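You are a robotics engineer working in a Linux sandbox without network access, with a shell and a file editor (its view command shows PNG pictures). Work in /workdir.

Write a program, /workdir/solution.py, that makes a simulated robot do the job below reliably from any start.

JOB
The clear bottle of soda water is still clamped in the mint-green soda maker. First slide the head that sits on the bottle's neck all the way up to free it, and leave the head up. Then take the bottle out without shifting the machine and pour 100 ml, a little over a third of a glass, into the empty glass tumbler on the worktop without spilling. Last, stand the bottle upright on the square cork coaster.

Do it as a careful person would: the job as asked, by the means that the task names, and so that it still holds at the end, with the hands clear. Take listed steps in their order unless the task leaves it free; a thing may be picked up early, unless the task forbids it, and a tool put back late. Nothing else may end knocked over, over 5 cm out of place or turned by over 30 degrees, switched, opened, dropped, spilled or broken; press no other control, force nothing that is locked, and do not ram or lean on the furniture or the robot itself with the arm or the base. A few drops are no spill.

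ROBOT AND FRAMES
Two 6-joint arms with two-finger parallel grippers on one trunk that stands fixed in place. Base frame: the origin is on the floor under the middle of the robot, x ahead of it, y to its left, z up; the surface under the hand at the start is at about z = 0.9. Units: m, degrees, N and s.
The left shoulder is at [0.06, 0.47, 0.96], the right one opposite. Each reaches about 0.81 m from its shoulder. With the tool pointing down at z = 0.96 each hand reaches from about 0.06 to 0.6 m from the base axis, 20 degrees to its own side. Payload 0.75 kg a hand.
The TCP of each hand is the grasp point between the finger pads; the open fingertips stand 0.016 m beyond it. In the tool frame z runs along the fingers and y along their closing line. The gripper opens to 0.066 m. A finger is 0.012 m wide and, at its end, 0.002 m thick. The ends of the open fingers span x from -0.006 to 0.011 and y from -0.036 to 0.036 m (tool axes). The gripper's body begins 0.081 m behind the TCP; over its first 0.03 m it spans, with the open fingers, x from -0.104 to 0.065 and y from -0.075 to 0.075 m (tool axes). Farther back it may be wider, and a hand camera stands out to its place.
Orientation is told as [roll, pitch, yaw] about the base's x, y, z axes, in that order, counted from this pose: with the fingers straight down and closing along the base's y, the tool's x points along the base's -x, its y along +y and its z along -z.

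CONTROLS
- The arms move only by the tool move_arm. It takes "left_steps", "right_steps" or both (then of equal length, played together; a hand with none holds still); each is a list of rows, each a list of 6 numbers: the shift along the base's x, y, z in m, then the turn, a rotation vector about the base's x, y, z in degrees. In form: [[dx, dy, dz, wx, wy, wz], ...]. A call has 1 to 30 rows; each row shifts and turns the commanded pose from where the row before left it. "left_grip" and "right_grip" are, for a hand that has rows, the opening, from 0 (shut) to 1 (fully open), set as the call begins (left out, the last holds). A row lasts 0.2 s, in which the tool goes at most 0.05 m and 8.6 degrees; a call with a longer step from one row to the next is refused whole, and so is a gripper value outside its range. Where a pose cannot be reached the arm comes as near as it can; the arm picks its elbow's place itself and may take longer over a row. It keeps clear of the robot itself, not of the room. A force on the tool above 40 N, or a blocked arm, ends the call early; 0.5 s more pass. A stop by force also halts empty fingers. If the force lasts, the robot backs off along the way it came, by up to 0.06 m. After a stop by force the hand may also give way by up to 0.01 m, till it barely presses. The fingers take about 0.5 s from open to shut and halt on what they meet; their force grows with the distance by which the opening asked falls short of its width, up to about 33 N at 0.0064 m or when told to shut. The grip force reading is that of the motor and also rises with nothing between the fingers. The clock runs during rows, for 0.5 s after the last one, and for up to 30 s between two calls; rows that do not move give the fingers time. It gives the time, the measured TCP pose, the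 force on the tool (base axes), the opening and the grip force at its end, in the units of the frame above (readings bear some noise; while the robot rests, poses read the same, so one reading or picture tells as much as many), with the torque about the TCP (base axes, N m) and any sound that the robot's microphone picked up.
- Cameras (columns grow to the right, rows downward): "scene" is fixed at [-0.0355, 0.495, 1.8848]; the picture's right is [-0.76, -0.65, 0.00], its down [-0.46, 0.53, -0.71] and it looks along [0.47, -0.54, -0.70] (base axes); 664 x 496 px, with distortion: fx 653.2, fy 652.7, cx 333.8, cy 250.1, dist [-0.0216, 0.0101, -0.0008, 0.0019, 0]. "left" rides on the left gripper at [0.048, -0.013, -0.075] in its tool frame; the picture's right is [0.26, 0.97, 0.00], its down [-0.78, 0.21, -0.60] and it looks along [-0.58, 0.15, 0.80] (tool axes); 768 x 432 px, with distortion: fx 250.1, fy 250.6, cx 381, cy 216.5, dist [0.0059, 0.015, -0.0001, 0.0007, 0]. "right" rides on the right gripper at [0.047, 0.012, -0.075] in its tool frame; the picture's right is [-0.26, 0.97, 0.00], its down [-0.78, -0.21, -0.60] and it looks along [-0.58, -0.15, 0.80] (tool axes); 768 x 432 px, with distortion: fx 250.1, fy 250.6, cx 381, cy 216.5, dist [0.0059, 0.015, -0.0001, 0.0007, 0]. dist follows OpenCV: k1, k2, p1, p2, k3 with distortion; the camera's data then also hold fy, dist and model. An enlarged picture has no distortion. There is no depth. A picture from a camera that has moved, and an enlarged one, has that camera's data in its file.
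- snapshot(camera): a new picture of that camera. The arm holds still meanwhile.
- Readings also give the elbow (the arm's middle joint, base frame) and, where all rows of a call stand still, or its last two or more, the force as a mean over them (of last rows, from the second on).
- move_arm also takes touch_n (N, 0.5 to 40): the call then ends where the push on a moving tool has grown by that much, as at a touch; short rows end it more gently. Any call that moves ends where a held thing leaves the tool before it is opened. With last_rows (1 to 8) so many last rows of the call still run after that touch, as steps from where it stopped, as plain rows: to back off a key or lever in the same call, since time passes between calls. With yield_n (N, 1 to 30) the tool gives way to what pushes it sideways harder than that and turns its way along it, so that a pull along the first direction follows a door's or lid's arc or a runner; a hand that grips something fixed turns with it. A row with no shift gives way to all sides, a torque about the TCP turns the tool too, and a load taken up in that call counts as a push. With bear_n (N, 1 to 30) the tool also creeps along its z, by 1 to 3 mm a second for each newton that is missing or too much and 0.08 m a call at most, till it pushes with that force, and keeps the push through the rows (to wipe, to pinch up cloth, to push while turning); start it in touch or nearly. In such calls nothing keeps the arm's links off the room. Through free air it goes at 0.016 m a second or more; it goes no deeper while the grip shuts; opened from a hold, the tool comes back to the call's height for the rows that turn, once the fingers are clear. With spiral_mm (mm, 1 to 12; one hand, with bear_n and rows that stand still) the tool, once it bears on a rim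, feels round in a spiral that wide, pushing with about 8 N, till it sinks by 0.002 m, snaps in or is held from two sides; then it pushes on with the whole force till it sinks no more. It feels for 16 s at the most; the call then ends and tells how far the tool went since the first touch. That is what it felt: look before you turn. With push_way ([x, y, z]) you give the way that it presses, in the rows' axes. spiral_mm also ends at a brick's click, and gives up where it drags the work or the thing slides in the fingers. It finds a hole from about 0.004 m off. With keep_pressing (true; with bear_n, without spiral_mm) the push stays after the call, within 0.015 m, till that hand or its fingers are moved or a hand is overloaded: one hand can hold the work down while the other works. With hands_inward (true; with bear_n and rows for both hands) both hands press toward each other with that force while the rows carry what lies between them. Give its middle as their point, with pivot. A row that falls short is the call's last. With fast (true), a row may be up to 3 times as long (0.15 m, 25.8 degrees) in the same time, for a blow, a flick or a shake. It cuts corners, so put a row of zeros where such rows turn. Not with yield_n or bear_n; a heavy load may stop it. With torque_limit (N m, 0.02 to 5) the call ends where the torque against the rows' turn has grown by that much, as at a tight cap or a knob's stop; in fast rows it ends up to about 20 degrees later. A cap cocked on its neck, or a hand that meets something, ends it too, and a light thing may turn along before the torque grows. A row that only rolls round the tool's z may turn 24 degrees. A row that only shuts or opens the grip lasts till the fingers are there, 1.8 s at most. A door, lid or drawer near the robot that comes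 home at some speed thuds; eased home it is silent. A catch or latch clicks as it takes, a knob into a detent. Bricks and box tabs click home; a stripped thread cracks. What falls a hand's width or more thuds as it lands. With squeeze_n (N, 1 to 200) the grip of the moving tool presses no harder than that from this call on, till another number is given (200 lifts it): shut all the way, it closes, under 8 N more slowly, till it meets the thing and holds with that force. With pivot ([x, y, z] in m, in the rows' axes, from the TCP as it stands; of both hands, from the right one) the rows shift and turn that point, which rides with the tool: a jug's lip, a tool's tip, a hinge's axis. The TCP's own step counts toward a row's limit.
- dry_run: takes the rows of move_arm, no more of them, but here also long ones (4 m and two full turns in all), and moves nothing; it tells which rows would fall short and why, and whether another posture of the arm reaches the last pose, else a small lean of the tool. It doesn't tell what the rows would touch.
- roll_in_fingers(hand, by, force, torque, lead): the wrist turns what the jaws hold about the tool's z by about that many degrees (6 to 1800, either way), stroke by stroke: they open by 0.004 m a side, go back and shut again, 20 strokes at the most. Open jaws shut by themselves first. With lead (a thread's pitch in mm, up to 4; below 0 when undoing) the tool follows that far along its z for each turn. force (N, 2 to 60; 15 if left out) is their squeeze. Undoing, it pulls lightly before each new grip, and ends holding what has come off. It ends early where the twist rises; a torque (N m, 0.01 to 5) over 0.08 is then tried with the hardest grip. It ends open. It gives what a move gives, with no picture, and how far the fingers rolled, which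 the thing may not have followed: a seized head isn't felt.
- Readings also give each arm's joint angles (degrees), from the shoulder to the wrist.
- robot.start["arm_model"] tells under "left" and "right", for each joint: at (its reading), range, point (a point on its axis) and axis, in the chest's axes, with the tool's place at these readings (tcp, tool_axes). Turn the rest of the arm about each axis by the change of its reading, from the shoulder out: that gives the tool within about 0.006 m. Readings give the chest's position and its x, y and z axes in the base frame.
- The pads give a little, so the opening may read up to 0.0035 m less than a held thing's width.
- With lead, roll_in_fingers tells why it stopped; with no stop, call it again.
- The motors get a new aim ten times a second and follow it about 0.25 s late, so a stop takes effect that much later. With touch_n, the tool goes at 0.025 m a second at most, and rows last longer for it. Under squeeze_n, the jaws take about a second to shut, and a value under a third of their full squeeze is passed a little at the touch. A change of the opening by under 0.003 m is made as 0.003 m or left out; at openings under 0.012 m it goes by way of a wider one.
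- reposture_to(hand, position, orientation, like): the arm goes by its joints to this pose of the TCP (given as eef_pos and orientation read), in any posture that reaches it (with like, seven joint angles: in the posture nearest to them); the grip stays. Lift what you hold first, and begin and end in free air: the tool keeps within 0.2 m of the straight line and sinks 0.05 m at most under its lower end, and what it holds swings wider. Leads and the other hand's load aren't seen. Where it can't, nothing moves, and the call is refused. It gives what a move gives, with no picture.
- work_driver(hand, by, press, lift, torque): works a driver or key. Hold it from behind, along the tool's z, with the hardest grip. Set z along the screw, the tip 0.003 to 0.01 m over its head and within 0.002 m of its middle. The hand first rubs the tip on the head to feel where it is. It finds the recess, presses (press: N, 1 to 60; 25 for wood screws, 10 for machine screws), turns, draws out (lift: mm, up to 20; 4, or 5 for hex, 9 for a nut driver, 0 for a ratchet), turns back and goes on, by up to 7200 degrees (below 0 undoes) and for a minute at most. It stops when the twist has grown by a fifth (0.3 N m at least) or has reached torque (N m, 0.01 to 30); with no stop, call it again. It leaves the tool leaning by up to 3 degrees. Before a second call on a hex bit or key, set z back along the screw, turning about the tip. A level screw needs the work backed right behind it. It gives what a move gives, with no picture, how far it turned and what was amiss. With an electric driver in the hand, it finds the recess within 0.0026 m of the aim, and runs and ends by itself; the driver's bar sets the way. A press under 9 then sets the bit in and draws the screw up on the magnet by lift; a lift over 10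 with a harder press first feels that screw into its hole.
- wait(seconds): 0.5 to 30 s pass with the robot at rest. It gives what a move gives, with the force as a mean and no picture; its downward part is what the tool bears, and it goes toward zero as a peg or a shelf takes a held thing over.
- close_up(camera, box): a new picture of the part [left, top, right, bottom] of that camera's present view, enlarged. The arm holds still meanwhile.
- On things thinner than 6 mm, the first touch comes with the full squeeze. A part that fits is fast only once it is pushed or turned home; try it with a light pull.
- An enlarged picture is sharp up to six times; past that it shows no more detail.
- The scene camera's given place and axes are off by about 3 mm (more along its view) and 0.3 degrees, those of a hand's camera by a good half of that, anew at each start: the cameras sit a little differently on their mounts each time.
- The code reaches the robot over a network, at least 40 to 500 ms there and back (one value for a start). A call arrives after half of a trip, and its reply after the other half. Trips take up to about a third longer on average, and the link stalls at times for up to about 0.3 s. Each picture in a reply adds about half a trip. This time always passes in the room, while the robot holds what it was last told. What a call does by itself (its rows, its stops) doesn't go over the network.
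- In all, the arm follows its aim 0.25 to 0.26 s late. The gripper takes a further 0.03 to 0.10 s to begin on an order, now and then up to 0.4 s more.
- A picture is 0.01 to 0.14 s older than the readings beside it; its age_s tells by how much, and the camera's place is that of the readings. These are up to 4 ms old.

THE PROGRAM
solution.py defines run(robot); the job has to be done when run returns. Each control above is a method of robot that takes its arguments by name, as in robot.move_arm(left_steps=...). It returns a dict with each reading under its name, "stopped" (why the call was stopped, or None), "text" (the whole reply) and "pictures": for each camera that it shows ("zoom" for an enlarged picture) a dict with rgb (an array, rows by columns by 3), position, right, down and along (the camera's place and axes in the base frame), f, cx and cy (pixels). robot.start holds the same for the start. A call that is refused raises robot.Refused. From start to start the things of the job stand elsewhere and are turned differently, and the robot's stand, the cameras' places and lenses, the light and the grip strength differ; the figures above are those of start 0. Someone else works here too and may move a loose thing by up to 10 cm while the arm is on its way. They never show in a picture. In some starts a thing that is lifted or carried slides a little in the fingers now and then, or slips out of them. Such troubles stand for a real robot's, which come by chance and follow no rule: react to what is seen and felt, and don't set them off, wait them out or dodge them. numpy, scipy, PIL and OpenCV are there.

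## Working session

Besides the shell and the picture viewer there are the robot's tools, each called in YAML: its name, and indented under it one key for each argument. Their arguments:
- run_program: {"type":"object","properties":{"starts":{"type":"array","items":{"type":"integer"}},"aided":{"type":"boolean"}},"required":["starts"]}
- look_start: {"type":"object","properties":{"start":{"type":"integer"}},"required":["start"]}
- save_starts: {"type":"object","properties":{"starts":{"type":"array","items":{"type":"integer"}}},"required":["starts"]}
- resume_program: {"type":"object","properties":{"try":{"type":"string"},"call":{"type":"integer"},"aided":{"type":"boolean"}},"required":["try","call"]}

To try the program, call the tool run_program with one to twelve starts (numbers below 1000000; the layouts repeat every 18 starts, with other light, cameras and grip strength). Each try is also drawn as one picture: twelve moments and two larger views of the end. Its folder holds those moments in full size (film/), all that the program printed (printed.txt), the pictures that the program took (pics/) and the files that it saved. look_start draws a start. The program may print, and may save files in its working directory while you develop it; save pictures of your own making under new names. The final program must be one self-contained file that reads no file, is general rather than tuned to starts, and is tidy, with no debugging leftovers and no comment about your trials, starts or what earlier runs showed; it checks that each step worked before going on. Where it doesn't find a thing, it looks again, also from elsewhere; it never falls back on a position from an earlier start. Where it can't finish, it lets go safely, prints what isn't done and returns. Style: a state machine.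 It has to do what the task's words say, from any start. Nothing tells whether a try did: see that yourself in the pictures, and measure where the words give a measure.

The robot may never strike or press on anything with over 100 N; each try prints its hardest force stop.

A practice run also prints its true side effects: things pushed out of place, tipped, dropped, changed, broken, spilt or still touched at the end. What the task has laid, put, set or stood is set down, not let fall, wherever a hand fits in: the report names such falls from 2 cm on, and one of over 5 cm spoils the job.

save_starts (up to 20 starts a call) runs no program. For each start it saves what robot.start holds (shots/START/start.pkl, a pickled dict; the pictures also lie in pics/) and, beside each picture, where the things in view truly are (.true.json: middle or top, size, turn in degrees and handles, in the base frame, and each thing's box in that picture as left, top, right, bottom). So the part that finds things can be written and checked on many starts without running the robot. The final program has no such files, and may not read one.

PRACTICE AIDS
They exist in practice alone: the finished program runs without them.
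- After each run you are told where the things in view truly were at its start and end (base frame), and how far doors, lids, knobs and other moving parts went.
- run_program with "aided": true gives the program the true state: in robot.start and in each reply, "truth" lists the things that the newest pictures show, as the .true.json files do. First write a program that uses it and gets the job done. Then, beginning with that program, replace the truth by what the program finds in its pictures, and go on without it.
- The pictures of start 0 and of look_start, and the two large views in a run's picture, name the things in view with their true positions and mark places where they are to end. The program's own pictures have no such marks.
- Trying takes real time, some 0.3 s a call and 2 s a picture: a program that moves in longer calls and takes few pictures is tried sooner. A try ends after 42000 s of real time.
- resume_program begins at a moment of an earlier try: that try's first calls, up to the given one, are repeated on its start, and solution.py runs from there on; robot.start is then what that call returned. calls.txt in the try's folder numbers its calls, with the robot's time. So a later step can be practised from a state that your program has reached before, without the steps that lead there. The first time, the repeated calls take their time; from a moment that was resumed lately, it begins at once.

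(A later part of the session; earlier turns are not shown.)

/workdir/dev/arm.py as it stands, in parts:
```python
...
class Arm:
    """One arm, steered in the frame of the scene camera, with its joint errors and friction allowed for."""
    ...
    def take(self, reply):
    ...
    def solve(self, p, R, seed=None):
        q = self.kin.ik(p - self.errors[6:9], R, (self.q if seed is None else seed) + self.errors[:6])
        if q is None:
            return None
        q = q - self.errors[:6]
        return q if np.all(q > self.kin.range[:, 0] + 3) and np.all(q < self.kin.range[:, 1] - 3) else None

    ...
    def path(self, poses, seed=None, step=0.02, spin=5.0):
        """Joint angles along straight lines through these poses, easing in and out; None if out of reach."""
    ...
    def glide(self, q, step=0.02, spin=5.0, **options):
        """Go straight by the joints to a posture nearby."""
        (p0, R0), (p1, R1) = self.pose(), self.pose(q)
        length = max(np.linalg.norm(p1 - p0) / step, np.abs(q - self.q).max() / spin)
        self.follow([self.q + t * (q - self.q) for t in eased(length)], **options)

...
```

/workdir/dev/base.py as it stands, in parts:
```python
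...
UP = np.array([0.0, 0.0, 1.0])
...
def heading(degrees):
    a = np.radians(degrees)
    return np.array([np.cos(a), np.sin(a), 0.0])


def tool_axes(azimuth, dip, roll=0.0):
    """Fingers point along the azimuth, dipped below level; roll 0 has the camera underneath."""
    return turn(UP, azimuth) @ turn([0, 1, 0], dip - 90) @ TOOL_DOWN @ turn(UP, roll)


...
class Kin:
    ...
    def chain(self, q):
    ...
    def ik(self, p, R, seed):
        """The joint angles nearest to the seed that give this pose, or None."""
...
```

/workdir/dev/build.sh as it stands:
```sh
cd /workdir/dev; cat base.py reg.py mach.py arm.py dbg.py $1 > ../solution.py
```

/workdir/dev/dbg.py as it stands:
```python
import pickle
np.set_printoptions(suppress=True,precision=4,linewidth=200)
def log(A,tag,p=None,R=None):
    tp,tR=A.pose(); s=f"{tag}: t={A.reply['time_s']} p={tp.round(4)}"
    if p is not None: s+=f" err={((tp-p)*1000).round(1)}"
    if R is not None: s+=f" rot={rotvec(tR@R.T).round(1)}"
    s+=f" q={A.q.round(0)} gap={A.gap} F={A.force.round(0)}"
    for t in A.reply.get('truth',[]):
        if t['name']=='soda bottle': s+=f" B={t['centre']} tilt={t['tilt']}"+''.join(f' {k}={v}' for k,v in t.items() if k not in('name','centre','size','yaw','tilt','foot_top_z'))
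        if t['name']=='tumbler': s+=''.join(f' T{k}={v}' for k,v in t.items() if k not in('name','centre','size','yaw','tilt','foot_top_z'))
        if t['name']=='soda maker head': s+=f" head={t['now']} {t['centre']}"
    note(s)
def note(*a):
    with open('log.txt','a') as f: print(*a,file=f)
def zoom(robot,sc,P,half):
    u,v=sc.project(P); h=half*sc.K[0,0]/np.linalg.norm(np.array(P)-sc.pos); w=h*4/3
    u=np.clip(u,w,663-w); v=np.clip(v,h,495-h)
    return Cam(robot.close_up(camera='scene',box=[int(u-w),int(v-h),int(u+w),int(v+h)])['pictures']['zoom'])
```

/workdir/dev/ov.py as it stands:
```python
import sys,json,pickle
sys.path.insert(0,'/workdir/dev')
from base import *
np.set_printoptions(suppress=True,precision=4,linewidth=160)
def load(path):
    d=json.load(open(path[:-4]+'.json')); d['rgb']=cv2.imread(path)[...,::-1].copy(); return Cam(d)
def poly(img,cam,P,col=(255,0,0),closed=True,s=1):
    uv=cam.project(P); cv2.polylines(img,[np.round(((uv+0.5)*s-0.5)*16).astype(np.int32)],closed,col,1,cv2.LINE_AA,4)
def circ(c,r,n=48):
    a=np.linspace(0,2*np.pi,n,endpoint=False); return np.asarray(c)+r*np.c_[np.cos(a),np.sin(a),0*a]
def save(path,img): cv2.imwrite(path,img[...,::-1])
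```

run_program:
  starts: [7,8]
  aided: true

```text
start 7: the program crashed; ended at 89 s after 51 calls; force stops 0; side effects: soda maker is still touched; picture: runs/013_start7/film.png
truly, at the start (base frame, m): soda maker head middle [0.561, 0.25, 1.139], slid to 0.055 (shut 0.0, open 0.055); soda bottle middle [0.561, 0.265, 1.01], turned 90.0 degrees; tumbler middle [0.517, -0.046, 0.95], turned -148.0 degrees; cork coaster middle [0.476, -0.201, 0.902], turned -36.0 degrees; kitchen scale middle [0.51, 0.41, 0.909], turned -90.0 degrees; sandwich press switch middle [0.579, -0.66, 0.928], turned to -7.0 degrees (shut -7.0, open 7.0); soda gas button middle [0.561, 0.15, 1.234], slid to -0.0 (shut 0.0, open 0.003); soda maker middle [0.561, 0.215, 1.065], turned -180.0 degrees; sandwich press plate middle [0.693, -0.55, 0.993], turned to -0.0 degrees (shut 0.0, open 100.0)
truly, at the end (base frame, m): soda maker head middle [0.555, 0.26, 1.212], slid to 0.0 (shut 0.0, open 0.055); soda bottle middle [0.551, 0.302, 1.033], turned 95.0 degrees; tumbler middle [0.517, -0.046, 0.95], turned -148.0 degrees; cork coaster middle [0.476, -0.201, 0.902], turned -36.0 degrees; soda gas button middle [0.565, 0.156, 1.237], slid to -0.0 (shut 0.0, open 0.003); soda maker middle [0.556, 0.245, 1.08], turned -175.0 degrees; lid middle [0.8, 0.27, 1.034], turned -90.0 degrees; slow cooker lid middle [0.723, -0.1, 1.105], turned -90.0 degrees; kitchen scale tare button middle [0.426, 0.357, 0.919], slid to -0.0 (shut 0.0, open 0.002); lid middle [0.8, 0.39, 1.034], turned -90.0 degrees; kitchen scale middle [0.51, 0.415, 0.909], turned -88.0 degrees; flakes jar middle [0.8, 0.27, 0.969], turned -90.0 degrees; slow cooker heat dial middle [0.593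, -0.1, 0.952], turned to 210.0 degrees (shut 210.0, open 0.0); lentils jar middle [0.8, 0.39, 0.969], turned -90.0 degrees; slow cooker middle [0.723, -0.1, 0.99], turned -90.0 degrees; lid middle [0.8, 0.51, 1.034], turned -90.0 degrees
truly, parts that move: soda maker head slides from 0 (shut) to 55 (open) mm: 55 at the start, -0 to 55 on the way, 0 at the end; sandwich press switch turns from -7 (shut) to 7 (open) degrees: -7 at the start, -7 to -7 on the way, -7 at the end; soda gas button slides from 0 (shut) to 3 (open) mm: -0 at the start, -0 to -0 on the way, -0 at the end; sandwich press plate turns from 0 (shut) to 100 (open) degrees: -0 at the start, -0 to -0 on the way, -0 at the end; slow cooker heat dial turns from 210 (shut) to 0 (open) degrees: 210 at the start, 210 to 210 on the way, 210 at the end; kitchen scale tare button slides from 0 (shut) to 2 (open) mm: -0 at the start, -0 to -0 on the way, -0 at the end; napkin drawer slides from 0 (shut) to 350 (open) mm: 0 at the start, 0 to 0 on the way, 0 at the end
Traceback (most recent call last):
  File "solution.py", line 601, in run
    L.go((p-0.008*UP-0.08*a,R),step=0.01); log(L,'back')
    ~~~~^^^^^^^^^^^^^^^^^^^^^^^^^^^^^^^^^
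  File "solution.py", line 490, in go
    raise Halt(f'the {self.side} arm cannot reach that way')
<run_path>.Halt: the left arm cannot reach that way

start 8: the program ran to its end; ended at 96 s after 59 calls; force stops 0; side effects: soda maker was pushed out of place; soda head is still touched; picture: runs/013_start8/film.png
truly, at the start (base frame, m): soda maker head middle [0.561, 0.15, 1.139], slid to 0.055 (shut 0.0, open 0.055); soda bottle middle [0.561, 0.165, 1.01], turned 90.0 degrees; tumbler middle [0.421, -0.05, 0.95], turned 54.0 degrees; cork coaster middle [0.425, -0.249, 0.902], turned 143.0 degrees; kitchen scale tare button middle [0.424, 0.255, 0.919], slid to -0.0 (shut 0.0, open 0.002); kitchen scale middle [0.51, 0.31, 0.909], turned -90.0 degrees; stand mixer beater middle [0.6, 0.7, 1.031], turned to 0.0 degrees (shut 0.0, open 180.0); mixer bowl middle [0.6, 0.682, 1.016], turned -90.0 degrees; stand mixer head middle [0.681, 0.7, 1.186], turned to -0.0 degrees (shut 0.0, open 50.0); slow cooker heat dial middle [0.593, -0.2, 0.952], turned to 210.0 degrees (shut 210.0, open 0.0)
truly, at the end (base frame, m): soda maker head middle [0.485, 0.189, 1.185], slid to 0.023 (shut 0.0, open 0.055); soda bottle middle [0.48, 0.216, 1.027], turned 114.0 degrees; tumbler middle [0.421, -0.05, 0.95], turned 54.0 degrees; cork coaster middle [0.425, -0.249, 0.902], turned 143.0 degrees; soda gas button middle [0.528, 0.092, 1.239], slid to -0.0 (shut 0.0, open 0.003); soda maker middle [0.5, 0.168, 1.077], turned -155.0 degrees; kitchen scale tare button middle [0.425, 0.262, 0.919], slid to 0.0002 (shut 0.0, open 0.002); kitchen scale middle [0.51, 0.319, 0.909], turned -89.0 degrees; slow cooker heat dial middle [0.593, -0.2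, 0.952], turned to 210.0 degrees (shut 210.0, open 0.0); lid middle [0.8, 0.17, 1.034], turned -90.0 degrees; lid middle [0.8, 0.29, 1.034], turned -90.0 degrees; slow cooker lid middle [0.723, -0.2, 1.105], turned -90.0 degrees; flakes jar middle [0.8, 0.17, 0.969], turned -90.0 degrees; lentils jar middle [0.8, 0.29, 0.969], turned -90.0 degrees; slow cooker middle [0.723, -0.2, 0.99], turned -90.0 degrees; lid middle [0.8, 0.41, 1.034], turned -90.0 degrees
truly, parts that move: soda maker head slides from 0 (shut) to 55 (open) mm: 55 at the start, 23 to 55 on the way, 23 at the end; kitchen scale tare button slides from 0 (shut) to 2 (open) mm: -0 at the start, -0 to 0.2 on the way, 0.2 at the end; stand mixer beater turns from 0 (shut) to 180 (open) degrees: 0 at the start, 0 to 0 on the way, 0 at the end; stand mixer head turns from 0 (shut) to 50 (open) degrees: -0 at the start, -0 to -0 on the way, -0 at the end; slow cooker heat dial turns from 210 (shut) to 0 (open) degrees: 210 at the start, 210 to 210 on the way, 210 at the end; soda gas button slides from 0 (shut) to 3 (open) mm: -0 at the start, -0 to -0 on the way, -0 at the end; napkin drawer slides from 0 (shut) to 350 (open) mm: 0 at the start, 0 to 0 on the way, 0 at the end
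```

```bash
cd /workdir; for s in 7 8; do echo == $s; sed -E 's/ t=[0-9.]+//; s/gap=[0-9.]+//' runs/013_start$s/log.txt | cut -c1-230; done
```

```text
== 7
posed: p=[0.2796 0.1697 1.1811] err=[-0.3 -0.3  1.1] rot=[0.5 0.5 0.2] q=[  74.  -23.  108.  -50.   59. -118.]  F=[  2. -12.   8.] head=0.055 [0.561, 0.25, 1.139] B=[0.561, 0.265, 1.01] tilt=0
posed: p=[ 0.3299 -0.2594  1.1829] err=[-0.1  0.6  2.9] rot=[-0.8  0.6  0.1] q=[ 18. -32. 115.  47.  54. 124.]  F=[12.  1.  8.] head=0.055 [0.561, 0.25, 1.139] B=[0.561, 0.265, 1.01] tilt=0
posed: p=[0.2985 0.0483 1.1662] err=[-1.5 -1.7  6.2] rot=[-0.6  0.1  0.3] q=[  78.   -4.  100.  -69.   48. -153.]  F=[-4. 12. -4.] head=0.055 [0.561, 0.25, 1.139] B=[0.561, 0.265, 1.01] tilt=0
posed: p=[0.3937 0.2943 1.0991] err=[-3.5 -1.4 -0.9] rot=[ 1.3  1.1 -1.1] q=[  41.  -26.  144. -129.   33.  -49.]  F=[  8. -12.   0.] head=0.055 [0.561, 0.25, 1.139] B=[0.561, 0.265, 1.01] tilt=0
posed: p=[ 0.3309 -0.1419  1.2038] err=[ 0.9 -1.9  3.8] rot=[-0.8 -0.  -0.8] q=[ 67. -14.  97. -46.  56. 145.]  F=[ -3. -12.  -8.] head=0.055 [0.561, 0.25, 1.139] B=[0.561, 0.265, 1.01] tilt=0
[ 0.567   0.2663 -0.184   0.    ] [318 337  97] [-0.1835 -0.367  -0.2474 -0.0747  0.2697  4.3133] [-0.3105  0.2994 -0.3383  0.5998 -0.656  -1.6387]
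Rpre: p=[0.4693 0.0414 1.2485] q=[ 52.  19.  70.   2.  -4. 166.]  F=[-13. -16.  -6.] head=0.055 [0.561, 0.25, 1.139] B=[0.561, 0.265, 1.01] tilt=0
[ 0.5671  0.2662 -0.166   0.    ] [382 427 125] [-0.0965  0.3449 -0.2214  0.6829 -0.6039 -1.4287] 3 3
Rabove: p=[0.5173 0.1019 1.2735] err=[-4.5 -6.1 20.7] rot=[ 1.7 -0.7  0.2] q=[ 52.  47.  20.   0.  15. 167.]  F=[17. 22.  8.] head=0.055 [0.561, 0.25, 1.139] B=[0.561, 0.265, 1.01] tilt=0
Ron: p=[0.5279 0.1183 1.2238] err=[ 1.5  4.5 -9.5] rot=[-0.4  0.4 -0.1] q=[ 52.  51.  19.  -2.  15. 169.]  F=[-5. -6. -2.] head=0.055 [0.561, 0.25, 1.139] B=[0.561, 0.265, 1.01] tilt=0
Rpress: p=[0.5255 0.1149 1.2346] err=[-0.9  1.1  1.2] rot=[-0.2 -0.3  0. ] q=[ 52.  50.  19.  -1.  15. 167.]  F=[ 5.  8. -4.] head=0.055 [0.561, 0.25, 1.139] B=[0.561, 0.265, 1.01] tilt=0
Rpress: p=[0.5252 0.1142 1.236 ] err=[-1.1  0.4  2.7] rot=[0.7 0.8 0.1] q=[ 52.  50.  20.  -1.  15. 169.]  F=[ 2.  4. -2.] head=0.055 [0.561, 0.25, 1.139] B=[0.561, 0.265, 1.01] tilt=0
Rpress: p=[0.5254 0.1157 1.2311] err=[-1.   1.9 -2.2] rot=[-0.2  0.3  0.2] q=[ 52.  50.  21.  -0.  15. 167.]  F=[11. 15.  4.] head=0.055 [0.561, 0.25, 1.139] B=[0.561, 0.265, 1.01] tilt=0
pre: p=[0.4808 0.2497 1.1472] err=[-0.  -0.5 -0.8] rot=[ 1.4 -0.3  0.1] q=[  32.  -11.  125. -157.   27. -116.]  F=[-11.   4.  -1.] head=0.055 [0.561, 0.25, 1.139] B=[0.561, 0.265, 1.01] tilt=0
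at: p=[0.5555 0.2203 1.1482] err=[0.4 0.1 0.2] rot=[ 0.8 -0.3 -0. ] q=[  30.    3.  109. -162.   25. -112.]  F=[-13.   5.  -2.] head=0.055 [0.561, 0.25, 1.139] B=[0.561, 0.265, 1.01] tilt=0
under -0.006195667703876723
touch -4.6: p=[0.557  0.2225 1.1499] q=[  30.    3.  109. -159.   24. -112.]  F=[  1.   0. -10.] head=0.055 [0.561, 0.25, 1.139] B=[0.561, 0.265, 1.01] tilt=0
preload -0.6: p=[0.556  0.2208 1.1538] q=[  30.    3.  108. -161.   24. -112.]  F=[  5.  -2. -12.] head=0.055 [0.561, 0.249, 1.139] B=[0.561, 0.265, 1.011] tilt=0
rise 15.0 under 9.9: p=[0.5529 0.2168 1.1634] q=[  30.    3.  109. -163.   27. -110.]  F=[  0.  -2. -12.] head=0.0469 [0.56, 0.245, 1.151] B=[0.561, 0.263, 1.015] tilt=2
rise 30.0 under 24.0: p=[0.5513 0.2176 1.1761] q=[  30.    3.  109. -165.   31. -108.]  F=[  0.  -1. -13.] head=0.0333 [0.56, 0.244, 1.165] B=[0.561, 0.263, 1.015] tilt=2
rise 45.0 under 39.4: p=[0.5486 0.218  1.1899] q=[  30.    3.  109. -167.   35. -107.]  F=[  0.  -2. -12.] head=0.0193 [0.559, 0.244, 1.179] B=[0.561, 0.263, 1.016] tilt=2
rise 55.9 under 48.1: p=[0.5469 0.2191 1.1976] q=[  30.    3.  109. -169.   37. -106.]  F=[  1.  -3. -14.] head=0.0099 [0.558, 0.244, 1.189] B=[0.561, 0.264, 1.016] tilt=2
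rise 60.8 under 53.1: p=[0.5456 0.2194 1.2021] q=[  30.    3.  109. -169.   39. -105.]  F=[  1.  -2. -14.] head=0.0052 [0.558, 0.245, 1.193] B=[0.561, 0.265, 1.016] tilt=2
rise 63.8 under 55.6: p=[0.5448 0.2202 1.2042] q=[  30.    3.  109. -169.   40. -105.]  F=[ -1.   2. -14.] head=0.0021 [0.557, 0.245, 1.196] B=[0.56, 0.265, 1.016] tilt=2
rise 66.8 under 58.8: p=[0.5443 0.221  1.207 ] q=[  30.    3.  109. -170.   40. -105.]  F=[ -0.  -0. -14.] head=-0.0 [0.557, 0.245, 1.199] B=[0.56, 0.265, 1.017] tilt=2
rise 69.8 under 60.7: p=[0.5436 0.2209 1.2087] q=[  30.    3.  109. -170.   41. -105.]  F=[ -4.   0. -15.] head=-0.0 [0.556, 0.245, 1.201] B=[0.561, 0.266, 1.018] tilt=2
rise 72.8 under 62.4: p=[0.5432 0.2209 1.2101] q=[  30.    3.  109. -170.   42. -105.]  F=[ -2.   1. -15.] head=-0.0 [0.555, 0.245, 1.203] B=[0.561, 0.267, 1.021] tilt=3
rise 75.8 under 66.1: p=[0.5419 0.2211 1.2134] q=[  30.    3.  109. -170.   42. -105.]  F=[ -0.  -1. -14.] head=-0.0 [0.554, 0.245, 1.207] B=[0.559, 0.267, 1.025] tilt=3
rise 78.8 under 67.6: p=[0.541  0.2211 1.2146] q=[  30.    3.  109. -170.   43. -104.]  F=[ -3.   0. -16.] head=-0.0 [0.553, 0.245, 1.209] B=[0.559, 0.267, 1.027] tilt=3
rise 81.8 under 71.8: p=[0.54   0.2222 1.2183] q=[  30.    3.  109. -171.   44. -104.]  F=[ -1.  -0. -15.] head=-0.0 [0.551, 0.241, 1.221] B=[0.553, 0.297, 1.046] tilt=13
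rise 84.8 under 74.3: p=[0.5397 0.2238 1.2205] q=[  30.    3.  109. -171.   45. -104.]  F=[  0.   1. -15.] head=-0.0 [0.551, 0.243, 1.223] B=[0.551, 0.298, 1.047] tilt=13
rise 87.8 under 77.2: p=[0.5382 0.2229 1.2229] q=[  30.    3.  109. -172.   46. -104.]  F=[ -5.   3. -16.] head=-0.0 [0.55, 0.242, 1.225] B=[0.55, 0.294, 1.048] tilt=12
down: p=[0.5408 0.2266 1.2101] q=[  29.    4.  110. -172.   47. -102.]  F=[4. 2. 6.] head=0.0 [0.555, 0.26, 1.212] B=[0.551, 0.302, 1.033] tilt=9
== 8
posed: p=[0.2796 0.1691 1.1824] err=[-0.4 -0.9  2.4] rot=[0.7 0.8 0.1] q=[  74.  -23.  108.  -49.   59. -118.]  F=[  3. -12.   7.] head=0.055 [0.561, 0.15, 1.139] B=[0.561, 0.165, 1.01] tilt=0
posed: p=[ 0.3302 -0.2606  1.1826] err=[ 0.2 -0.6  2.6] rot=[-0.8  0.3  0. ] q=[ 18. -32. 116.  47.  54. 124.]  F=[10.  1.  8.] head=0.055 [0.561, 0.15, 1.139] B=[0.561, 0.165, 1.01] tilt=0
posed: p=[0.2985 0.0482 1.1667] err=[-1.5 -1.8  6.7] rot=[-0.5  0.3  0.2] q=[  77.   -2.   98.  -70.   46. -151.]  F=[-3. 13. -4.] head=0.055 [0.561, 0.15, 1.139] B=[0.561, 0.165, 1.01] tilt=0
posed: p=[0.3784 0.2019 1.1029] err=[-1.9  0.1  2.9] rot=[ 1.2 -0.2 -0.7] q=[  60.  -11.  131. -118.   49.  -52.]  F=[  6. -13.  -1.] head=0.055 [0.561, 0.15, 1.139] B=[0.561, 0.165, 1.01] tilt=0
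posed: p=[ 0.3304 -0.1404  1.2035] err=[ 0.4 -0.4  3.5] rot=[-0.7 -0.  -0.5] q=[ 63. -14.  96. -44.  57. 140.]  F=[ -3. -10.  -8.] head=0.055 [0.561, 0.15, 1.139] B=[0.561, 0.165, 1.01] tilt=0
[ 0.5504  0.1739 -0.0396  0.    ] [367 426  63] [-0.824  -0.6721  0.9997  2.9025  0.4271 -0.7311] [-0.1121 -0.4581  0.7599  0.5467 -0.5402  0.5967]
Rpre: p=[ 0.4486 -0.0366  1.2947] q=[ 47.  11.  54.   0.  45. 165.]  F=[-13. -12. -12.] head=0.055 [0.561, 0.15, 1.139] B=[0.561, 0.165, 1.01] tilt=0
[ 0.5503  0.1741 -0.0503  0.    ] [431 497  86] [-0.0678 -0.0289  0.4138  0.7586 -0.2473  0.5462] 3 3
Rabove: p=[0.5036 0.0161 1.2642] err=[-0.5 -1.6  6.5] rot=[ 0.5 -0.7 -0.1] q=[ 47.  28.  36.  -1.  43. 165.]  F=[16. 16. 10.] head=0.055 [0.561, 0.15, 1.139] B=[0.561, 0.165, 1.01] tilt=0
Ron: p=[0.506  0.0222 1.2357] err=[-2.6 -1.1 -3.8] rot=[-1.2  0.9  0.2] q=[ 47.  29.  37.  -1.  45. 165.]  F=[-3. -3.  2.] head=0.055 [0.561, 0.15, 1.139] B=[0.561, 0.165, 1.01] tilt=0
Rpress: p=[0.5098 0.0244 1.2333] err=[ 1.1  1.1 -6.2] rot=[-0.2  0.6 -0.3] q=[ 47.  30.  38.  -1.  43. 166.]  F=[6. 5. 8.] head=0.055 [0.561, 0.15, 1.139] B=[0.561, 0.165, 1.01] tilt=0
Rpress: p=[0.5059 0.0223 1.2374] err=[-2.8 -0.9 -2.1] rot=[-1.2  1.   0.3] q=[ 47.  30.  36.  -0.  46. 165.]  F=[ -9.  -7. -12.] head=0.055 [0.561, 0.15, 1.139] B=[0.561, 0.165, 1.01] tilt=0
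Rpress: p=[0.5085 0.0241 1.2345] err=[-0.1  0.8 -4.9] rot=[-0.4  0.7 -0.1] q=[ 47.  30.  37.  -1.  44. 166.]  F=[12. 12. 11.] head=0.055 [0.561, 0.15, 1.139] B=[0.561, 0.165, 1.01] tilt=0
pre: p=[0.4641 0.1575 1.1486] err=[-0.  -0.5  0.6] rot=[ 0.6 -0.2 -0.2] q=[  49.    0.  113. -135.   35. -133.]  F=[-8.  6. -2.] head=0.055 [0.561, 0.15, 1.139] B=[0.561, 0.165, 1.01] tilt=0
at: p=[0.5376 0.1275 1.146 ] err=[-0.6 -0.6 -2. ] rot=[ 0.1  0.3 -0.3] q=[  44.   13.   96. -137.   29. -132.]  F=[-1. -2. -8.] head=0.055 [0.561, 0.15, 1.139] B=[0.561, 0.165, 1.01] tilt=0
under -0.008512754067835943
touch -4.5: p=[0.5402 0.1295 1.1501] q=[  44.   13.   95. -134.   28. -134.]  F=[ 2. -1. -8.] head=0.055 [0.561, 0.15, 1.139] B=[0.561, 0.165, 1.01] tilt=0
preload -1.3: p=[0.5391 0.1282 1.1532] q=[  44.   13.   95. -135.   28. -134.]  F=[  5.  -6. -12.] head=0.055 [0.561, 0.149, 1.14] B=[0.561, 0.165, 1.011] tilt=0
rise 15.0 under 10.4: p=[0.5359 0.125  1.1638] q=[  44.   13.   96. -140.   31. -130.]  F=[  2.  -4. -13.] head=0.0548 [0.559, 0.143, 1.158] B=[0.557, 0.179, 1.034] tilt=9
rise 30.0 under 23.4: p=[0.5359 0.1274 1.1756] q=[  44.   13.   96. -144.   34. -126.]  F=[  6.  -6. -13.] head=0.0547 [0.561, 0.14, 1.177] B=[0.557, 0.189, 1.058] tilt=17
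rise 45.0 under 36.8: p=[0.5337 0.1286 1.1876] q=[  44.   13.   96. -148.   37. -123.]  F=[ -1.   1. -16.] head=0.0545 [0.56, 0.14, 1.191] B=[0.555, 0.192, 1.073] tilt=19
rise 57.7 under 48.4: p=[0.5324 0.1316 1.1979] q=[  44.   13.   96. -151.   40. -121.]  F=[ -2.   0. -16.] head=0.0498 [0.558, 0.141, 1.204] B=[0.559, 0.2, 1.084] tilt=21
rise 62.3 under 52.7: p=[0.5316 0.1324 1.2016] q=[  44.   13.   96. -152.   41. -121.]  F=[  3.  -2. -13.] head=0.0457 [0.558, 0.142, 1.208] B=[0.561, 0.202, 1.085] tilt=21
rise 65.3 under 55.6: p=[0.53   0.1312 1.2041] q=[  44.   13.   96. -153.   42. -120.]  F=[ -0.   0. -15.] head=0.0421 [0.557, 0.14, 1.211] B=[0.56, 0.201, 1.083] tilt=21
rise 68.3 under 57.1: p=[0.5297 0.1316 1.2054] q=[  44.   13.   96. -153.   42. -119.]  F=[ -2.   1. -17.] head=0.0408 [0.557, 0.141, 1.212] B=[0.558, 0.201, 1.082] tilt=20
rise 71.3 under 59.8: p=[0.5291 0.1324 1.2078] q=[  44.   13.   96. -154.   43. -119.]  F=[ -1.   2. -16.] head=0.039 [0.557, 0.142, 1.214] B=[0.558, 0.202, 1.083] tilt=20
rise 74.3 under 62.2: p=[0.528  0.1316 1.2099] q=[  44.   13.   96. -154.   43. -118.]  F=[  3.  -2. -16.] head=0.0365 [0.556, 0.141, 1.216] B=[0.558, 0.202, 1.082] tilt=20
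rise 77.3 under 63.9: p=[0.5277 0.1329 1.2112] q=[  44.   13.   96. -155.   44. -118.]  F=[  1.  -0. -15.] head=0.0336 [0.555, 0.142, 1.219] B=[0.556, 0.203, 1.082] tilt=20
rise 80.3 under 68.5: p=[0.526  0.1328 1.2153] q=[  44.   13.   96. -156.   45. -117.]  F=[  3.  -3. -14.] head=0.0284 [0.554, 0.142, 1.223] B=[0.555, 0.203, 1.08] tilt=19
rise 83.3 under 70.1: p=[0.5251 0.1329 1.2167] q=[  44.   13.   96. -156.   46. -118.]  F=[ -0.   1. -16.] head=0.0273 [0.554, 0.142, 1.224] B=[0.553, 0.203, 1.08] tilt=19
rise 86.3 under 71.8: p=[0.5237 0.1318 1.2181] q=[  44.   13.   96. -157.   46. -117.]  F=[ -3.   2. -18.] head=0.0248 [0.553, 0.142, 1.226] B=[0.552, 0.203, 1.08] tilt=19
rise 89.3 under 73.2: p=[0.5234 0.1326 1.2193] q=[  44.   13.   96. -157.   46. -117.]  F=[  0.   2. -17.] head=0.0239 [0.553, 0.143, 1.227] B=[0.552, 0.204, 1.08] tilt=18
down: p=[0.527  0.1274 1.194 ] q=[  44.   15.   97. -158.   47. -116.]  F=[-1. -0. -0.] head=0.0233 [0.553, 0.14, 1.198] B=[0.546, 0.19, 1.046] tilt=14
back: p=[0.4584 0.1584 1.1859] q=[  48.    3.  114. -152.   52. -118.]  F=[ 20. -17. -10.] head=0.0232 [0.488, 0.189, 1.185] B=[0.482, 0.216, 1.027] tilt=6
Roff: p=[0.5022 0.0166 1.269 ] q=[ 47.  28.  35.  -1.  44. 165.]  F=[-2. -1. -9.] head=0.0232 [0.487, 0.189, 1.185] B=[0.482, 0.216, 1.027] tilt=6
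Rback: p=[ 0.441  -0.0478  1.3113] q=[ 47.   8.  56.  -1.  44. 165.]  F=[15. 14. 12.] head=0.0231 [0.487, 0.189, 1.185] B=[0.481, 0.216, 1.027] tilt=6
mid: p=[0.3214 0.0289 1.3981] q=[ 62.   4.  74.   2. -16. 163.]  F=[ 9. 16. 10.] head=0.0231 [0.486, 0.189, 1.185] B=[0.481, 0.216, 1.027] tilt=6
[ 61.4233   5.1519  73.4717   0.     -15.     165.3   ]
branch2: p=[ 0.3309 -0.1089  1.1664] q=[ 76.   2.  91. 110. -78.  86.]  F=[ 6. 16.  2.] head=0.023 [0.485, 0.189, 1.185] B=[0.48, 0.216, 1.027] tilt=6
[ 76.0467   1.8037  91.1434 108.9597 -75.5771  87.7467]
[-0.1105  0.0231  0.2596  0.8351 -0.2188  0.4667]
```

View /workdir/runs/013_start8/film.png

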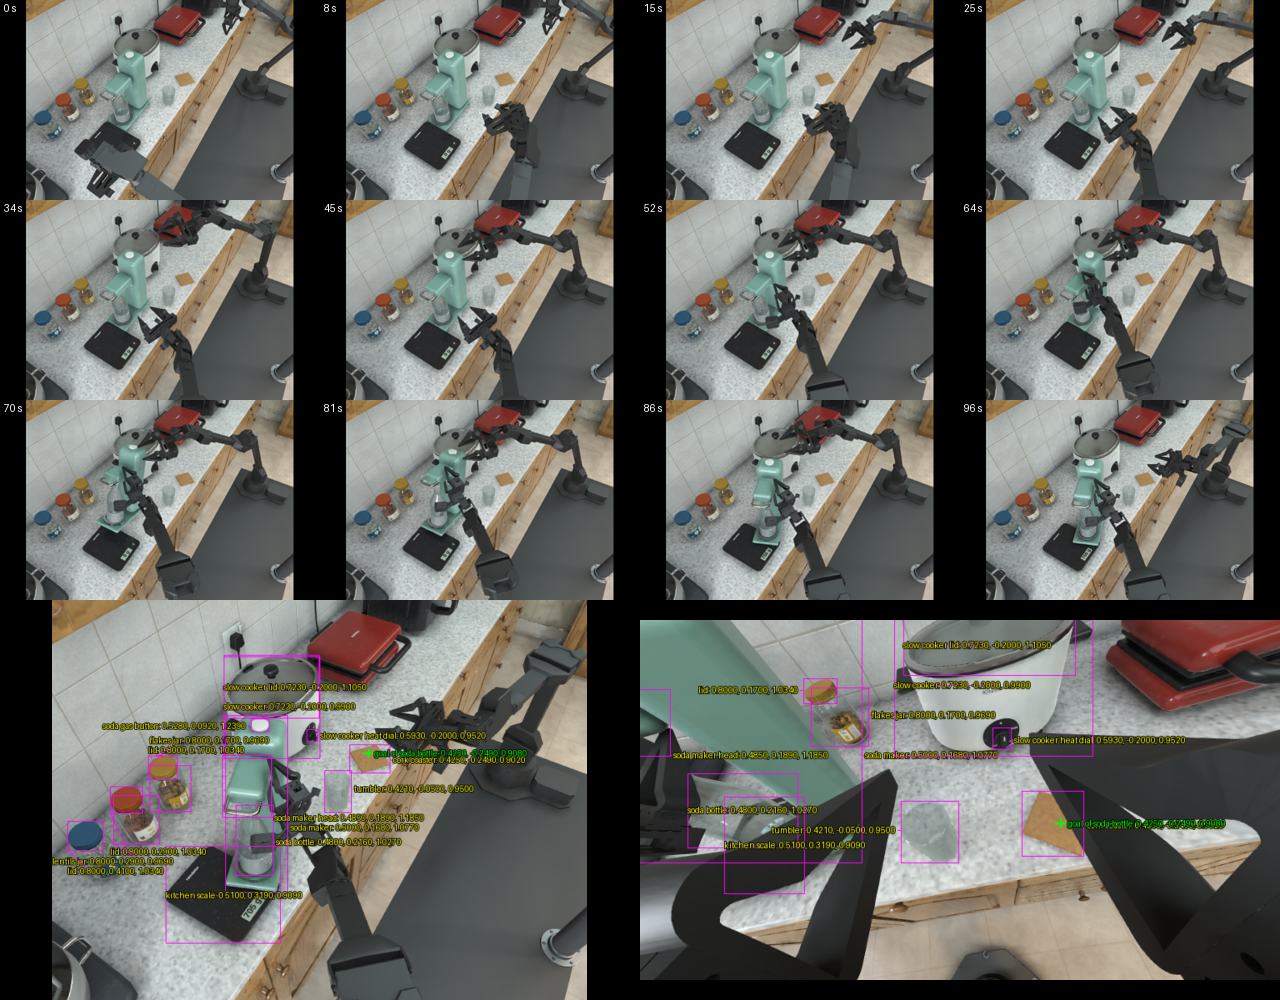

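```bash
cd /workdir
cat > dev/e3.py <<'E'
def run(robot):
    rng=np.random.default_rng(1); D=[]
    for side in ('right','left'):
        A=Arm(robot,side); home=A.q.copy(); A.take(robot.wait(seconds=0.5)); A.aim=A.read
        n=0; q=A.q
        while n<(36 if side=='right' else 22):
            if n%2==0:
                r=rng.uniform(0.35,0.78 if side=='right' else 0.62); az=rng.uniform(66,72); z=rng.uniform(1.13,1.3)
                if r<0.5: az=rng.uniform(50,70)
                p=A.kin.point[1]*[1,1,0]+r*heading(-az*A.sign)+z*UP
                q=A.solve(p,tool_axes(-A.sign*(az-rng.uniform(-10,45)),rng.uniform(-5,35),rng.uniform(150,210)),np.array([70,0,100,-60,50,-100.]))
                if q is None or q[4]<15 or q[2]<15 or np.abs(q-A.q).max()>110 and n>0: continue
            else:
                q=A.q+rng.choice([-1,1],6)*rng.uniform(1.5,4,6)
            before=A.q; A.glide(q,step=0.04,spin=7,free=False); n+=1
            D.append((side,before,q,A.kin.ik(*A.aim,q),A.q,A.force))
        A.glide(home,step=0.04,spin=7)
    pickle.dump(D,open('D.pkl','wb'))
E
sh dev/build.sh e3.py
```

```text
(no output)
```

run_program:
  starts: [7,8,3]
  aided: true

```text
start 7: the program ran to its end; ended at 144 s after 66 calls; force stops 0; side effects: none; picture: runs/014_start7/film.png
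truly, at the start (base frame, m): soda maker head middle [0.561, 0.25, 1.139], slid to 0.055 (shut 0.0, open 0.055); soda bottle middle [0.561, 0.265, 1.01], turned 90.0 degrees; tumbler middle [0.517, -0.046, 0.95], turned -148.0 degrees; cork coaster middle [0.476, -0.201, 0.902], turned -36.0 degrees; kitchen scale middle [0.51, 0.41, 0.909], turned -90.0 degrees; sandwich press switch middle [0.579, -0.66, 0.928], turned to -7.0 degrees (shut -7.0, open 7.0); soda gas button middle [0.561, 0.15, 1.234], slid to -0.0 (shut 0.0, open 0.003); soda maker middle [0.561, 0.215, 1.065], turned -180.0 degrees; sandwich press plate middle [0.693, -0.55, 0.993], turned to -0.0 degrees (shut 0.0, open 100.0)
truly, at the end (base frame, m): soda maker head middle [0.561, 0.25, 1.139], slid to 0.055 (shut 0.0, open 0.055); soda bottle middle [0.561, 0.265, 1.01], turned 90.0 degrees; tumbler middle [0.517, -0.046, 0.95], turned -148.0 degrees; cork coaster middle [0.476, -0.201, 0.902], turned -36.0 degrees; kitchen scale middle [0.51, 0.41, 0.909], turned -90.0 degrees; sandwich press switch middle [0.579, -0.66, 0.928], turned to -7.0 degrees (shut -7.0, open 7.0); soda gas button middle [0.561, 0.15, 1.234], slid to -0.0 (shut 0.0, open 0.003); soda maker middle [0.561, 0.215, 1.065], turned -180.0 degrees; sandwich press plate middle [0.693, -0.55, 0.993], turned to -0.0 degrees (shut 0.0, open 100.0)
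truly, parts that move: soda maker head slides from 0 (shut) to 55 (open) mm: 55 at the start, 55 to 55 on the way, 55 at the end; sandwich press switch turns from -7 (shut) to 7 (open) degrees: -7 at the start, -7 to -7 on the way, -7 at the end; soda gas button slides from 0 (shut) to 3 (open) mm: -0 at the start, -0 to -0 on the way, -0 at the end; sandwich press plate turns from 0 (shut) to 100 (open) degrees: -0 at the start, -0 to -0 on the way, -0 at the end; slow cooker heat dial turns from 210 (shut) to 0 (open) degrees: 210 at the start, 210 to 210 on the way, 210 at the end

start 8: the program ran to its end; ended at 135 s after 66 calls; force stops 0; side effects: none; picture: runs/014_start8/film.png
truly, at the start (base frame, m): soda maker head middle [0.561, 0.15, 1.139], slid to 0.055 (shut 0.0, open 0.055); soda bottle middle [0.561, 0.165, 1.01], turned 90.0 degrees; tumbler middle [0.421, -0.05, 0.95], turned 54.0 degrees; cork coaster middle [0.425, -0.249, 0.902], turned 143.0 degrees; kitchen scale tare button middle [0.424, 0.255, 0.919], slid to -0.0 (shut 0.0, open 0.002); kitchen scale middle [0.51, 0.31, 0.909], turned -90.0 degrees; stand mixer beater middle [0.6, 0.7, 1.031], turned to 0.0 degrees (shut 0.0, open 180.0); mixer bowl middle [0.6, 0.682, 1.016], turned -90.0 degrees; stand mixer head middle [0.681, 0.7, 1.186], turned to -0.0 degrees (shut 0.0, open 50.0); slow cooker heat dial middle [0.593, -0.2, 0.952], turned to 210.0 degrees (shut 210.0, open 0.0)
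truly, at the end (base frame, m): soda maker head middle [0.561, 0.15, 1.139], slid to 0.055 (shut 0.0, open 0.055); soda bottle middle [0.561, 0.165, 1.01], turned 90.0 degrees; tumbler middle [0.421, -0.05, 0.95], turned 54.0 degrees; cork coaster middle [0.425, -0.249, 0.902], turned 143.0 degrees; kitchen scale tare button middle [0.424, 0.255, 0.919], slid to -0.0 (shut 0.0, open 0.002); kitchen scale middle [0.51, 0.31, 0.909], turned -90.0 degrees; stand mixer beater middle [0.6, 0.7, 1.031], turned to 0.0 degrees (shut 0.0, open 180.0); mixer bowl middle [0.6, 0.682, 1.016], turned -90.0 degrees; stand mixer head middle [0.681, 0.7, 1.186], turned to -0.0 degrees (shut 0.0, open 50.0)
truly, parts that move: soda maker head slides from 0 (shut) to 55 (open) mm: 55 at the start, 55 to 55 on the way, 55 at the end; kitchen scale tare button slides from 0 (shut) to 2 (open) mm: -0 at the start, -0 to -0 on the way, -0 at the end; stand mixer beater turns from 0 (shut) to 180 (open) degrees: 0 at the start, 0 to 0 on the way, 0 at the end; stand mixer head turns from 0 (shut) to 50 (open) degrees: -0 at the start, -0 to -0 on the way, -0 at the end; slow cooker heat dial turns from 210 (shut) to 0 (open) degrees: 210 at the start, 210 to 210 on the way, 210 at the end; soda gas button slides from 0 (shut) to 3 (open) mm: -0 at the start, -0 to -0 on the way, -0 at the end

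start 3: the program ran to its end; ended at 130 s after 65 calls; force stops 0; side effects: none; picture: runs/014_start3/film.png
truly, at the start (base frame, m): soda maker head middle [0.561, 0.25, 1.139], slid to 0.055 (shut 0.0, open 0.055); soda bottle middle [0.561, 0.265, 1.01], turned 90.0 degrees; tumbler middle [0.494, 0.017, 0.95], turned -110.0 degrees; cork coaster middle [0.467, -0.098, 0.902], turned -108.0 degrees; kitchen scale middle [0.51, 0.41, 0.909], turned -90.0 degrees; sandwich press switch middle [0.579, -0.66, 0.928], turned to -7.0 degrees (shut -7.0, open 7.0); soda gas button middle [0.561, 0.15, 1.234], slid to -0.0 (shut 0.0, open 0.003); soda maker middle [0.561, 0.215, 1.065], turned -180.0 degrees; sandwich press plate middle [0.693, -0.55, 0.993], turned to -0.0 degrees (shut 0.0, open 100.0)
truly, at the end (base frame, m): soda maker head middle [0.561, 0.25, 1.139], slid to 0.055 (shut 0.0, open 0.055); soda bottle middle [0.561, 0.265, 1.01], turned 90.0 degrees; tumbler middle [0.494, 0.017, 0.95], turned -110.0 degrees; cork coaster middle [0.467, -0.098, 0.902], turned -108.0 degrees; kitchen scale middle [0.51, 0.41, 0.909], turned -90.0 degrees; sandwich press switch middle [0.579, -0.66, 0.928], turned to -7.0 degrees (shut -7.0, open 7.0); soda gas button middle [0.561, 0.15, 1.234], slid to -0.0 (shut 0.0, open 0.003); soda maker middle [0.561, 0.215, 1.065], turned -180.0 degrees; sandwich press plate middle [0.693, -0.55, 0.993], turned to -0.0 degrees (shut 0.0, open 100.0)
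truly, parts that move: soda maker head slides from 0 (shut) to 55 (open) mm: 55 at the start, 55 to 55 on the way, 55 at the end; sandwich press switch turns from -7 (shut) to 7 (open) degrees: -7 at the start, -7 to -7 on the way, -7 at the end; soda gas button slides from 0 (shut) to 3 (open) mm: -0 at the start, -0 to -0 on the way, -0 at the end; sandwich press plate turns from 0 (shut) to 100 (open) degrees: -0 at the start, -0 to -0 on the way, -0 at the end; slow cooker heat dial turns from 210 (shut) to 0 (open) degrees: 210 at the start, 210 to 210 on the way, 210 at the end; napkin drawer slides from 0 (shut) to 350 (open) mm: 0 at the start, 0 to 0 on the way, 0 at the end
```

```bash
cd /workdir && cat > dev/fr.py <<'E'
import sys; sys.path.insert(0,'/workdir/dev')
from ov import *
for f in ('reg','mach','arm'): exec(open(f'/workdir/dev/{f}.py').read())
class Rb: start=pickle.load(open('/workdir/shots/0/start.pkl','rb'))
def own(A,q):
    p,R,points,axes=A.kin.chain(q)
    def torque(force, place, joints=6): return np.einsum('ij,ij->i', np.cross(place - points, -force * UP), axes) * (np.arange(6) < joints)
    return torque(8, (points[1] + points[2]) / 2, 2) + torque(7, (points[2] + points[4]) / 2, 3) + torque(9, 0.6 * points[4] + 0.4 * p)
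for s in (7,8,3):
  D=pickle.load(open(f'/workdir/runs/014_start{s}/D.pkl','rb'))
  for side in ('right','left'):
    A=Arm(Rb,side); d=[x for x in D if x[0]==side]
    b,q,aim,m=[np.array([x[k] for x in d]) for k in (1,2,3,4)]
    T=np.array([own(A,x) for x in m]); way=np.sign(q-b); e=aim-m
    print(s,side,'rms',(m-q).std(0).round(2))
    for j in range(6):
        ok=(m-b)[:,j]*way[:,j]>0.4
        X=np.c_[way[:,j],way[:,j]*np.abs(T[:,j]),T[:,j],np.ones(len(T))][ok]
        if j in (0,5): X=X[:,[0,3]]
        c=np.linalg.lstsq(X,e[ok,j],rcond=None)[0]
        print('   j',j+1,c.round(3),'res',(X@c-e[ok,j]).std().round(3),'T',T[:,j].min().round(1),T[:,j].max().round(1))
    if s==7 and side=='right':
        for k in np.argsort(T[:,1]): print(T[k,1].round(1),way[k,1],(m-b)[k,1].round(1),e[k,1].round(2),'|',T[k,2].round(1),way[k,2],(m-b)[k,2].round(1),e[k,2].round(2))
E
python3 dev/fr.py
```

```text
7 right rms [0.16 0.5  0.7  0.96 1.06 1.  ]
   j 1 [ 0.148 -0.071] res 0.158 T 0.0 0.0
   j 2 [ 0.609  0.097 -0.354  0.643] res 0.362 T 3.0 9.0
   j 3 [-0.265  0.148 -0.673  3.933] res 0.665 T 3.9 4.4
   j 4 [ 0.949 -1.172  3.915 -4.056] res 0.704 T 0.1 0.6
   j 5 [ 0.074  0.428 -3.217 -0.179] res 0.333 T -0.6 0.6
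   j 6 [0.251 2.348] res 0.926 T 0.0 0.0
3.0 -1.0 -27.5 -1.49 | 4.0 1.0 47.4 1.22
3.0 -1.0 -59.6 -1.26 | 4.3 1.0 73.6 1.23
3.2 -1.0 -2.8 -0.83 | 4.4 -1.0 -2.8 -0.05
3.4 1.0 3.6 0.02 | 4.0 -1.0 -2.9 0.01
3.4 1.0 3.5 0.38 | 4.3 -1.0 -2.3 -0.25
3.4 -1.0 -33.9 -1.01 | 4.4 1.0 33.1 0.78
4.0 -1.0 -2.8 -2.0 | 4.1 1.0 2.0 1.49
4.4 -1.0 -19.3 -2.02 | 4.1 1.0 27.0 1.56
4.4 -1.0 -2.0 -2.66 | 3.9 -1.0 -5.7 1.32
4.8 -1.0 -3.8 -1.57 | 4.4 -1.0 -4.4 0.31
4.8 -1.0 -24.9 -2.73 | 4.0 1.0 -0.4 2.0
5.1 1.0 7.7 0.42 | 4.3 1.0 9.7 0.66
5.2 -1.0 -2.7 -2.5 | 4.2 1.0 0.8 1.49
5.2 -1.0 -28.8 -2.56 | 4.1 1.0 32.3 1.77
5.4 -1.0 -0.9 -2.54 | 4.3 1.0 1.9 1.51
5.4 1.0 2.0 -0.48 | 4.1 -1.0 -4.2 0.52
5.5 1.0 23.0 -0.47 | 4.3 -1.0 -35.5 0.47
5.5 -1.0 -31.4 -2.42 | 4.2 1.0 46.0 1.61
6.3 -1.0 -2.2 -2.8 | 4.3 1.0 1.2 1.73
6.5 1.0 10.1 -0.61 | 4.4 -1.0 -12.2 0.93
6.5 -1.0 -2.7 -2.85 | 4.2 -1.0 -3.9 1.04
6.7 1.0 30.2 0.27 | 4.4 -1.0 -28.1 -0.39
6.8 -1.0 -2.1 -2.42 | 4.1 1.0 2.6 1.3
6.8 1.0 19.4 -0.62 | 4.3 1.0 5.4 1.76
7.0 1.0 2.9 -0.02 | 4.4 -1.0 -2.7 -0.2
7.0 1.0 18.6 -0.26 | 4.1 -1.0 -12.1 0.33
7.0 1.0 37.0 -0.45 | 4.1 -1.0 -10.8 0.55
7.3 1.0 3.2 -0.19 | 4.0 -1.0 -4.1 0.3
7.9 1.0 32.3 -1.15 | 4.3 -1.0 -53.6 1.78
8.1 1.0 3.6 -1.43 | 4.2 -1.0 -5.9 2.48
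8.3 -1.0 -2.1 -3.9 | 4.1 1.0 -0.5 2.38
8.5 -1.0 -5.5 -3.65 | 4.2 1.0 10.7 2.4
8.6 1.0 32.8 -1.26 | 4.2 -1.0 -37.8 2.06
8.7 1.0 3.7 -1.19 | 4.2 -1.0 -4.2 1.63
8.9 -1.0 -1.8 -3.92 | 4.2 1.0 -0.5 2.87
9.0 1.0 25.7 -0.83 | 4.2 -1.0 -30.8 1.35
7 left rms [0.2  0.28 0.21 1.7  0.65 1.71]
   j 1 [0.088 0.224] res 0.19 T 0.0 0.0
   j 2 [ 0.563  0.086 -0.129 -0.204] res 0.177 T 2.3 6.8
   j 3 [ 0.145  0.081  0.543 -1.913] res 0.172 T 4.0 4.4
   j 4 [ 0.195  0.403  2.61  -3.496] res 1.594 T 0.0 0.6
   j 5 [ 0.178 -0.166 -2.822  0.192] res 0.412 T -0.1 0.6
   j 6 [0.273 2.505] res 1.613 T -0.0 -0.0
8 right rms [0.19 0.37 0.53 0.73 0.98 0.78]
   j 1 [ 0.182 -0.022] res 0.185 T 0.0 0.0
   j 2 [ 0.565  0.1   -0.281  0.267] res 0.264 T 3.0 9.0
   j 3 [-0.367  0.188 -0.86   4.577] res 0.471 T 3.9 4.4
   j 4 [ 0.51  -0.066  1.756 -2.862] res 0.644 T 0.1 0.6
   j 5 [-0.003  0.593 -3.012 -0.006] res 0.258 T -0.6 0.6
   j 6 [0.228 2.105] res 0.766 T 0.0 0.0
8 left rms [0.28 0.31 0.31 1.66 0.64 1.67]
   j 1 [0.079 0.239] res 0.271 T 0.0 0.0
   j 2 [ 0.427  0.117 -0.106 -0.434] res 0.188 T 2.4 6.7
   j 3 [ 0.882 -0.105  1.177 -4.481] res 0.243 T 4.0 4.4
   j 4 [ 0.152  0.404  2.487 -3.235] res 1.518 T 0.0 0.6
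   j 5 [ 0.247 -0.292 -2.721  0.129] res 0.409 T -0.1 0.6
   j 6 [0.233 2.284] res 1.598 T -0.0 -0.0
3 right rms [0.16 0.4  0.7  0.65 0.77 0.73]
   j 1 [ 0.155 -0.022] res 0.166 T 0.0 0.0
   j 2 [ 0.173  0.154 -0.176 -0.301] res 0.337 T 2.3 9.9
   j 3 [-3.438  0.863 -0.671  3.593] res 0.634 T 3.7 4.4
   j 4 [ 0.518 -0.3    1.078 -2.176] res 0.634 T 0.1 0.6
   j 5 [ 0.318 -0.203 -2.995 -0.132] res 0.329 T -0.5 0.7
   j 6 [0.412 1.459] res 0.653 T 0.0 0.0
3 left rms [0.22 0.25 0.22 1.62 0.6  1.59]
   j 1 [0.256 0.053] res 0.195 T 0.0 0.0
   j 2 [ 0.269  0.138 -0.124 -0.537] res 0.183 T 2.7 6.8
   j 3 [ 0.303  0.038 -0.079  1.172] res 0.217 T 3.9 4.4
   j 4 [ 0.581 -0.149  9.001 -6.756] res 0.65 T 0.2 0.7
   j 5 [ 0.178  0.44  -2.957  0.08 ] res 0.361 T -0.1 0.5
   j 6 [0.085 2.489] res 1.597 T -0.0 -0.0
```

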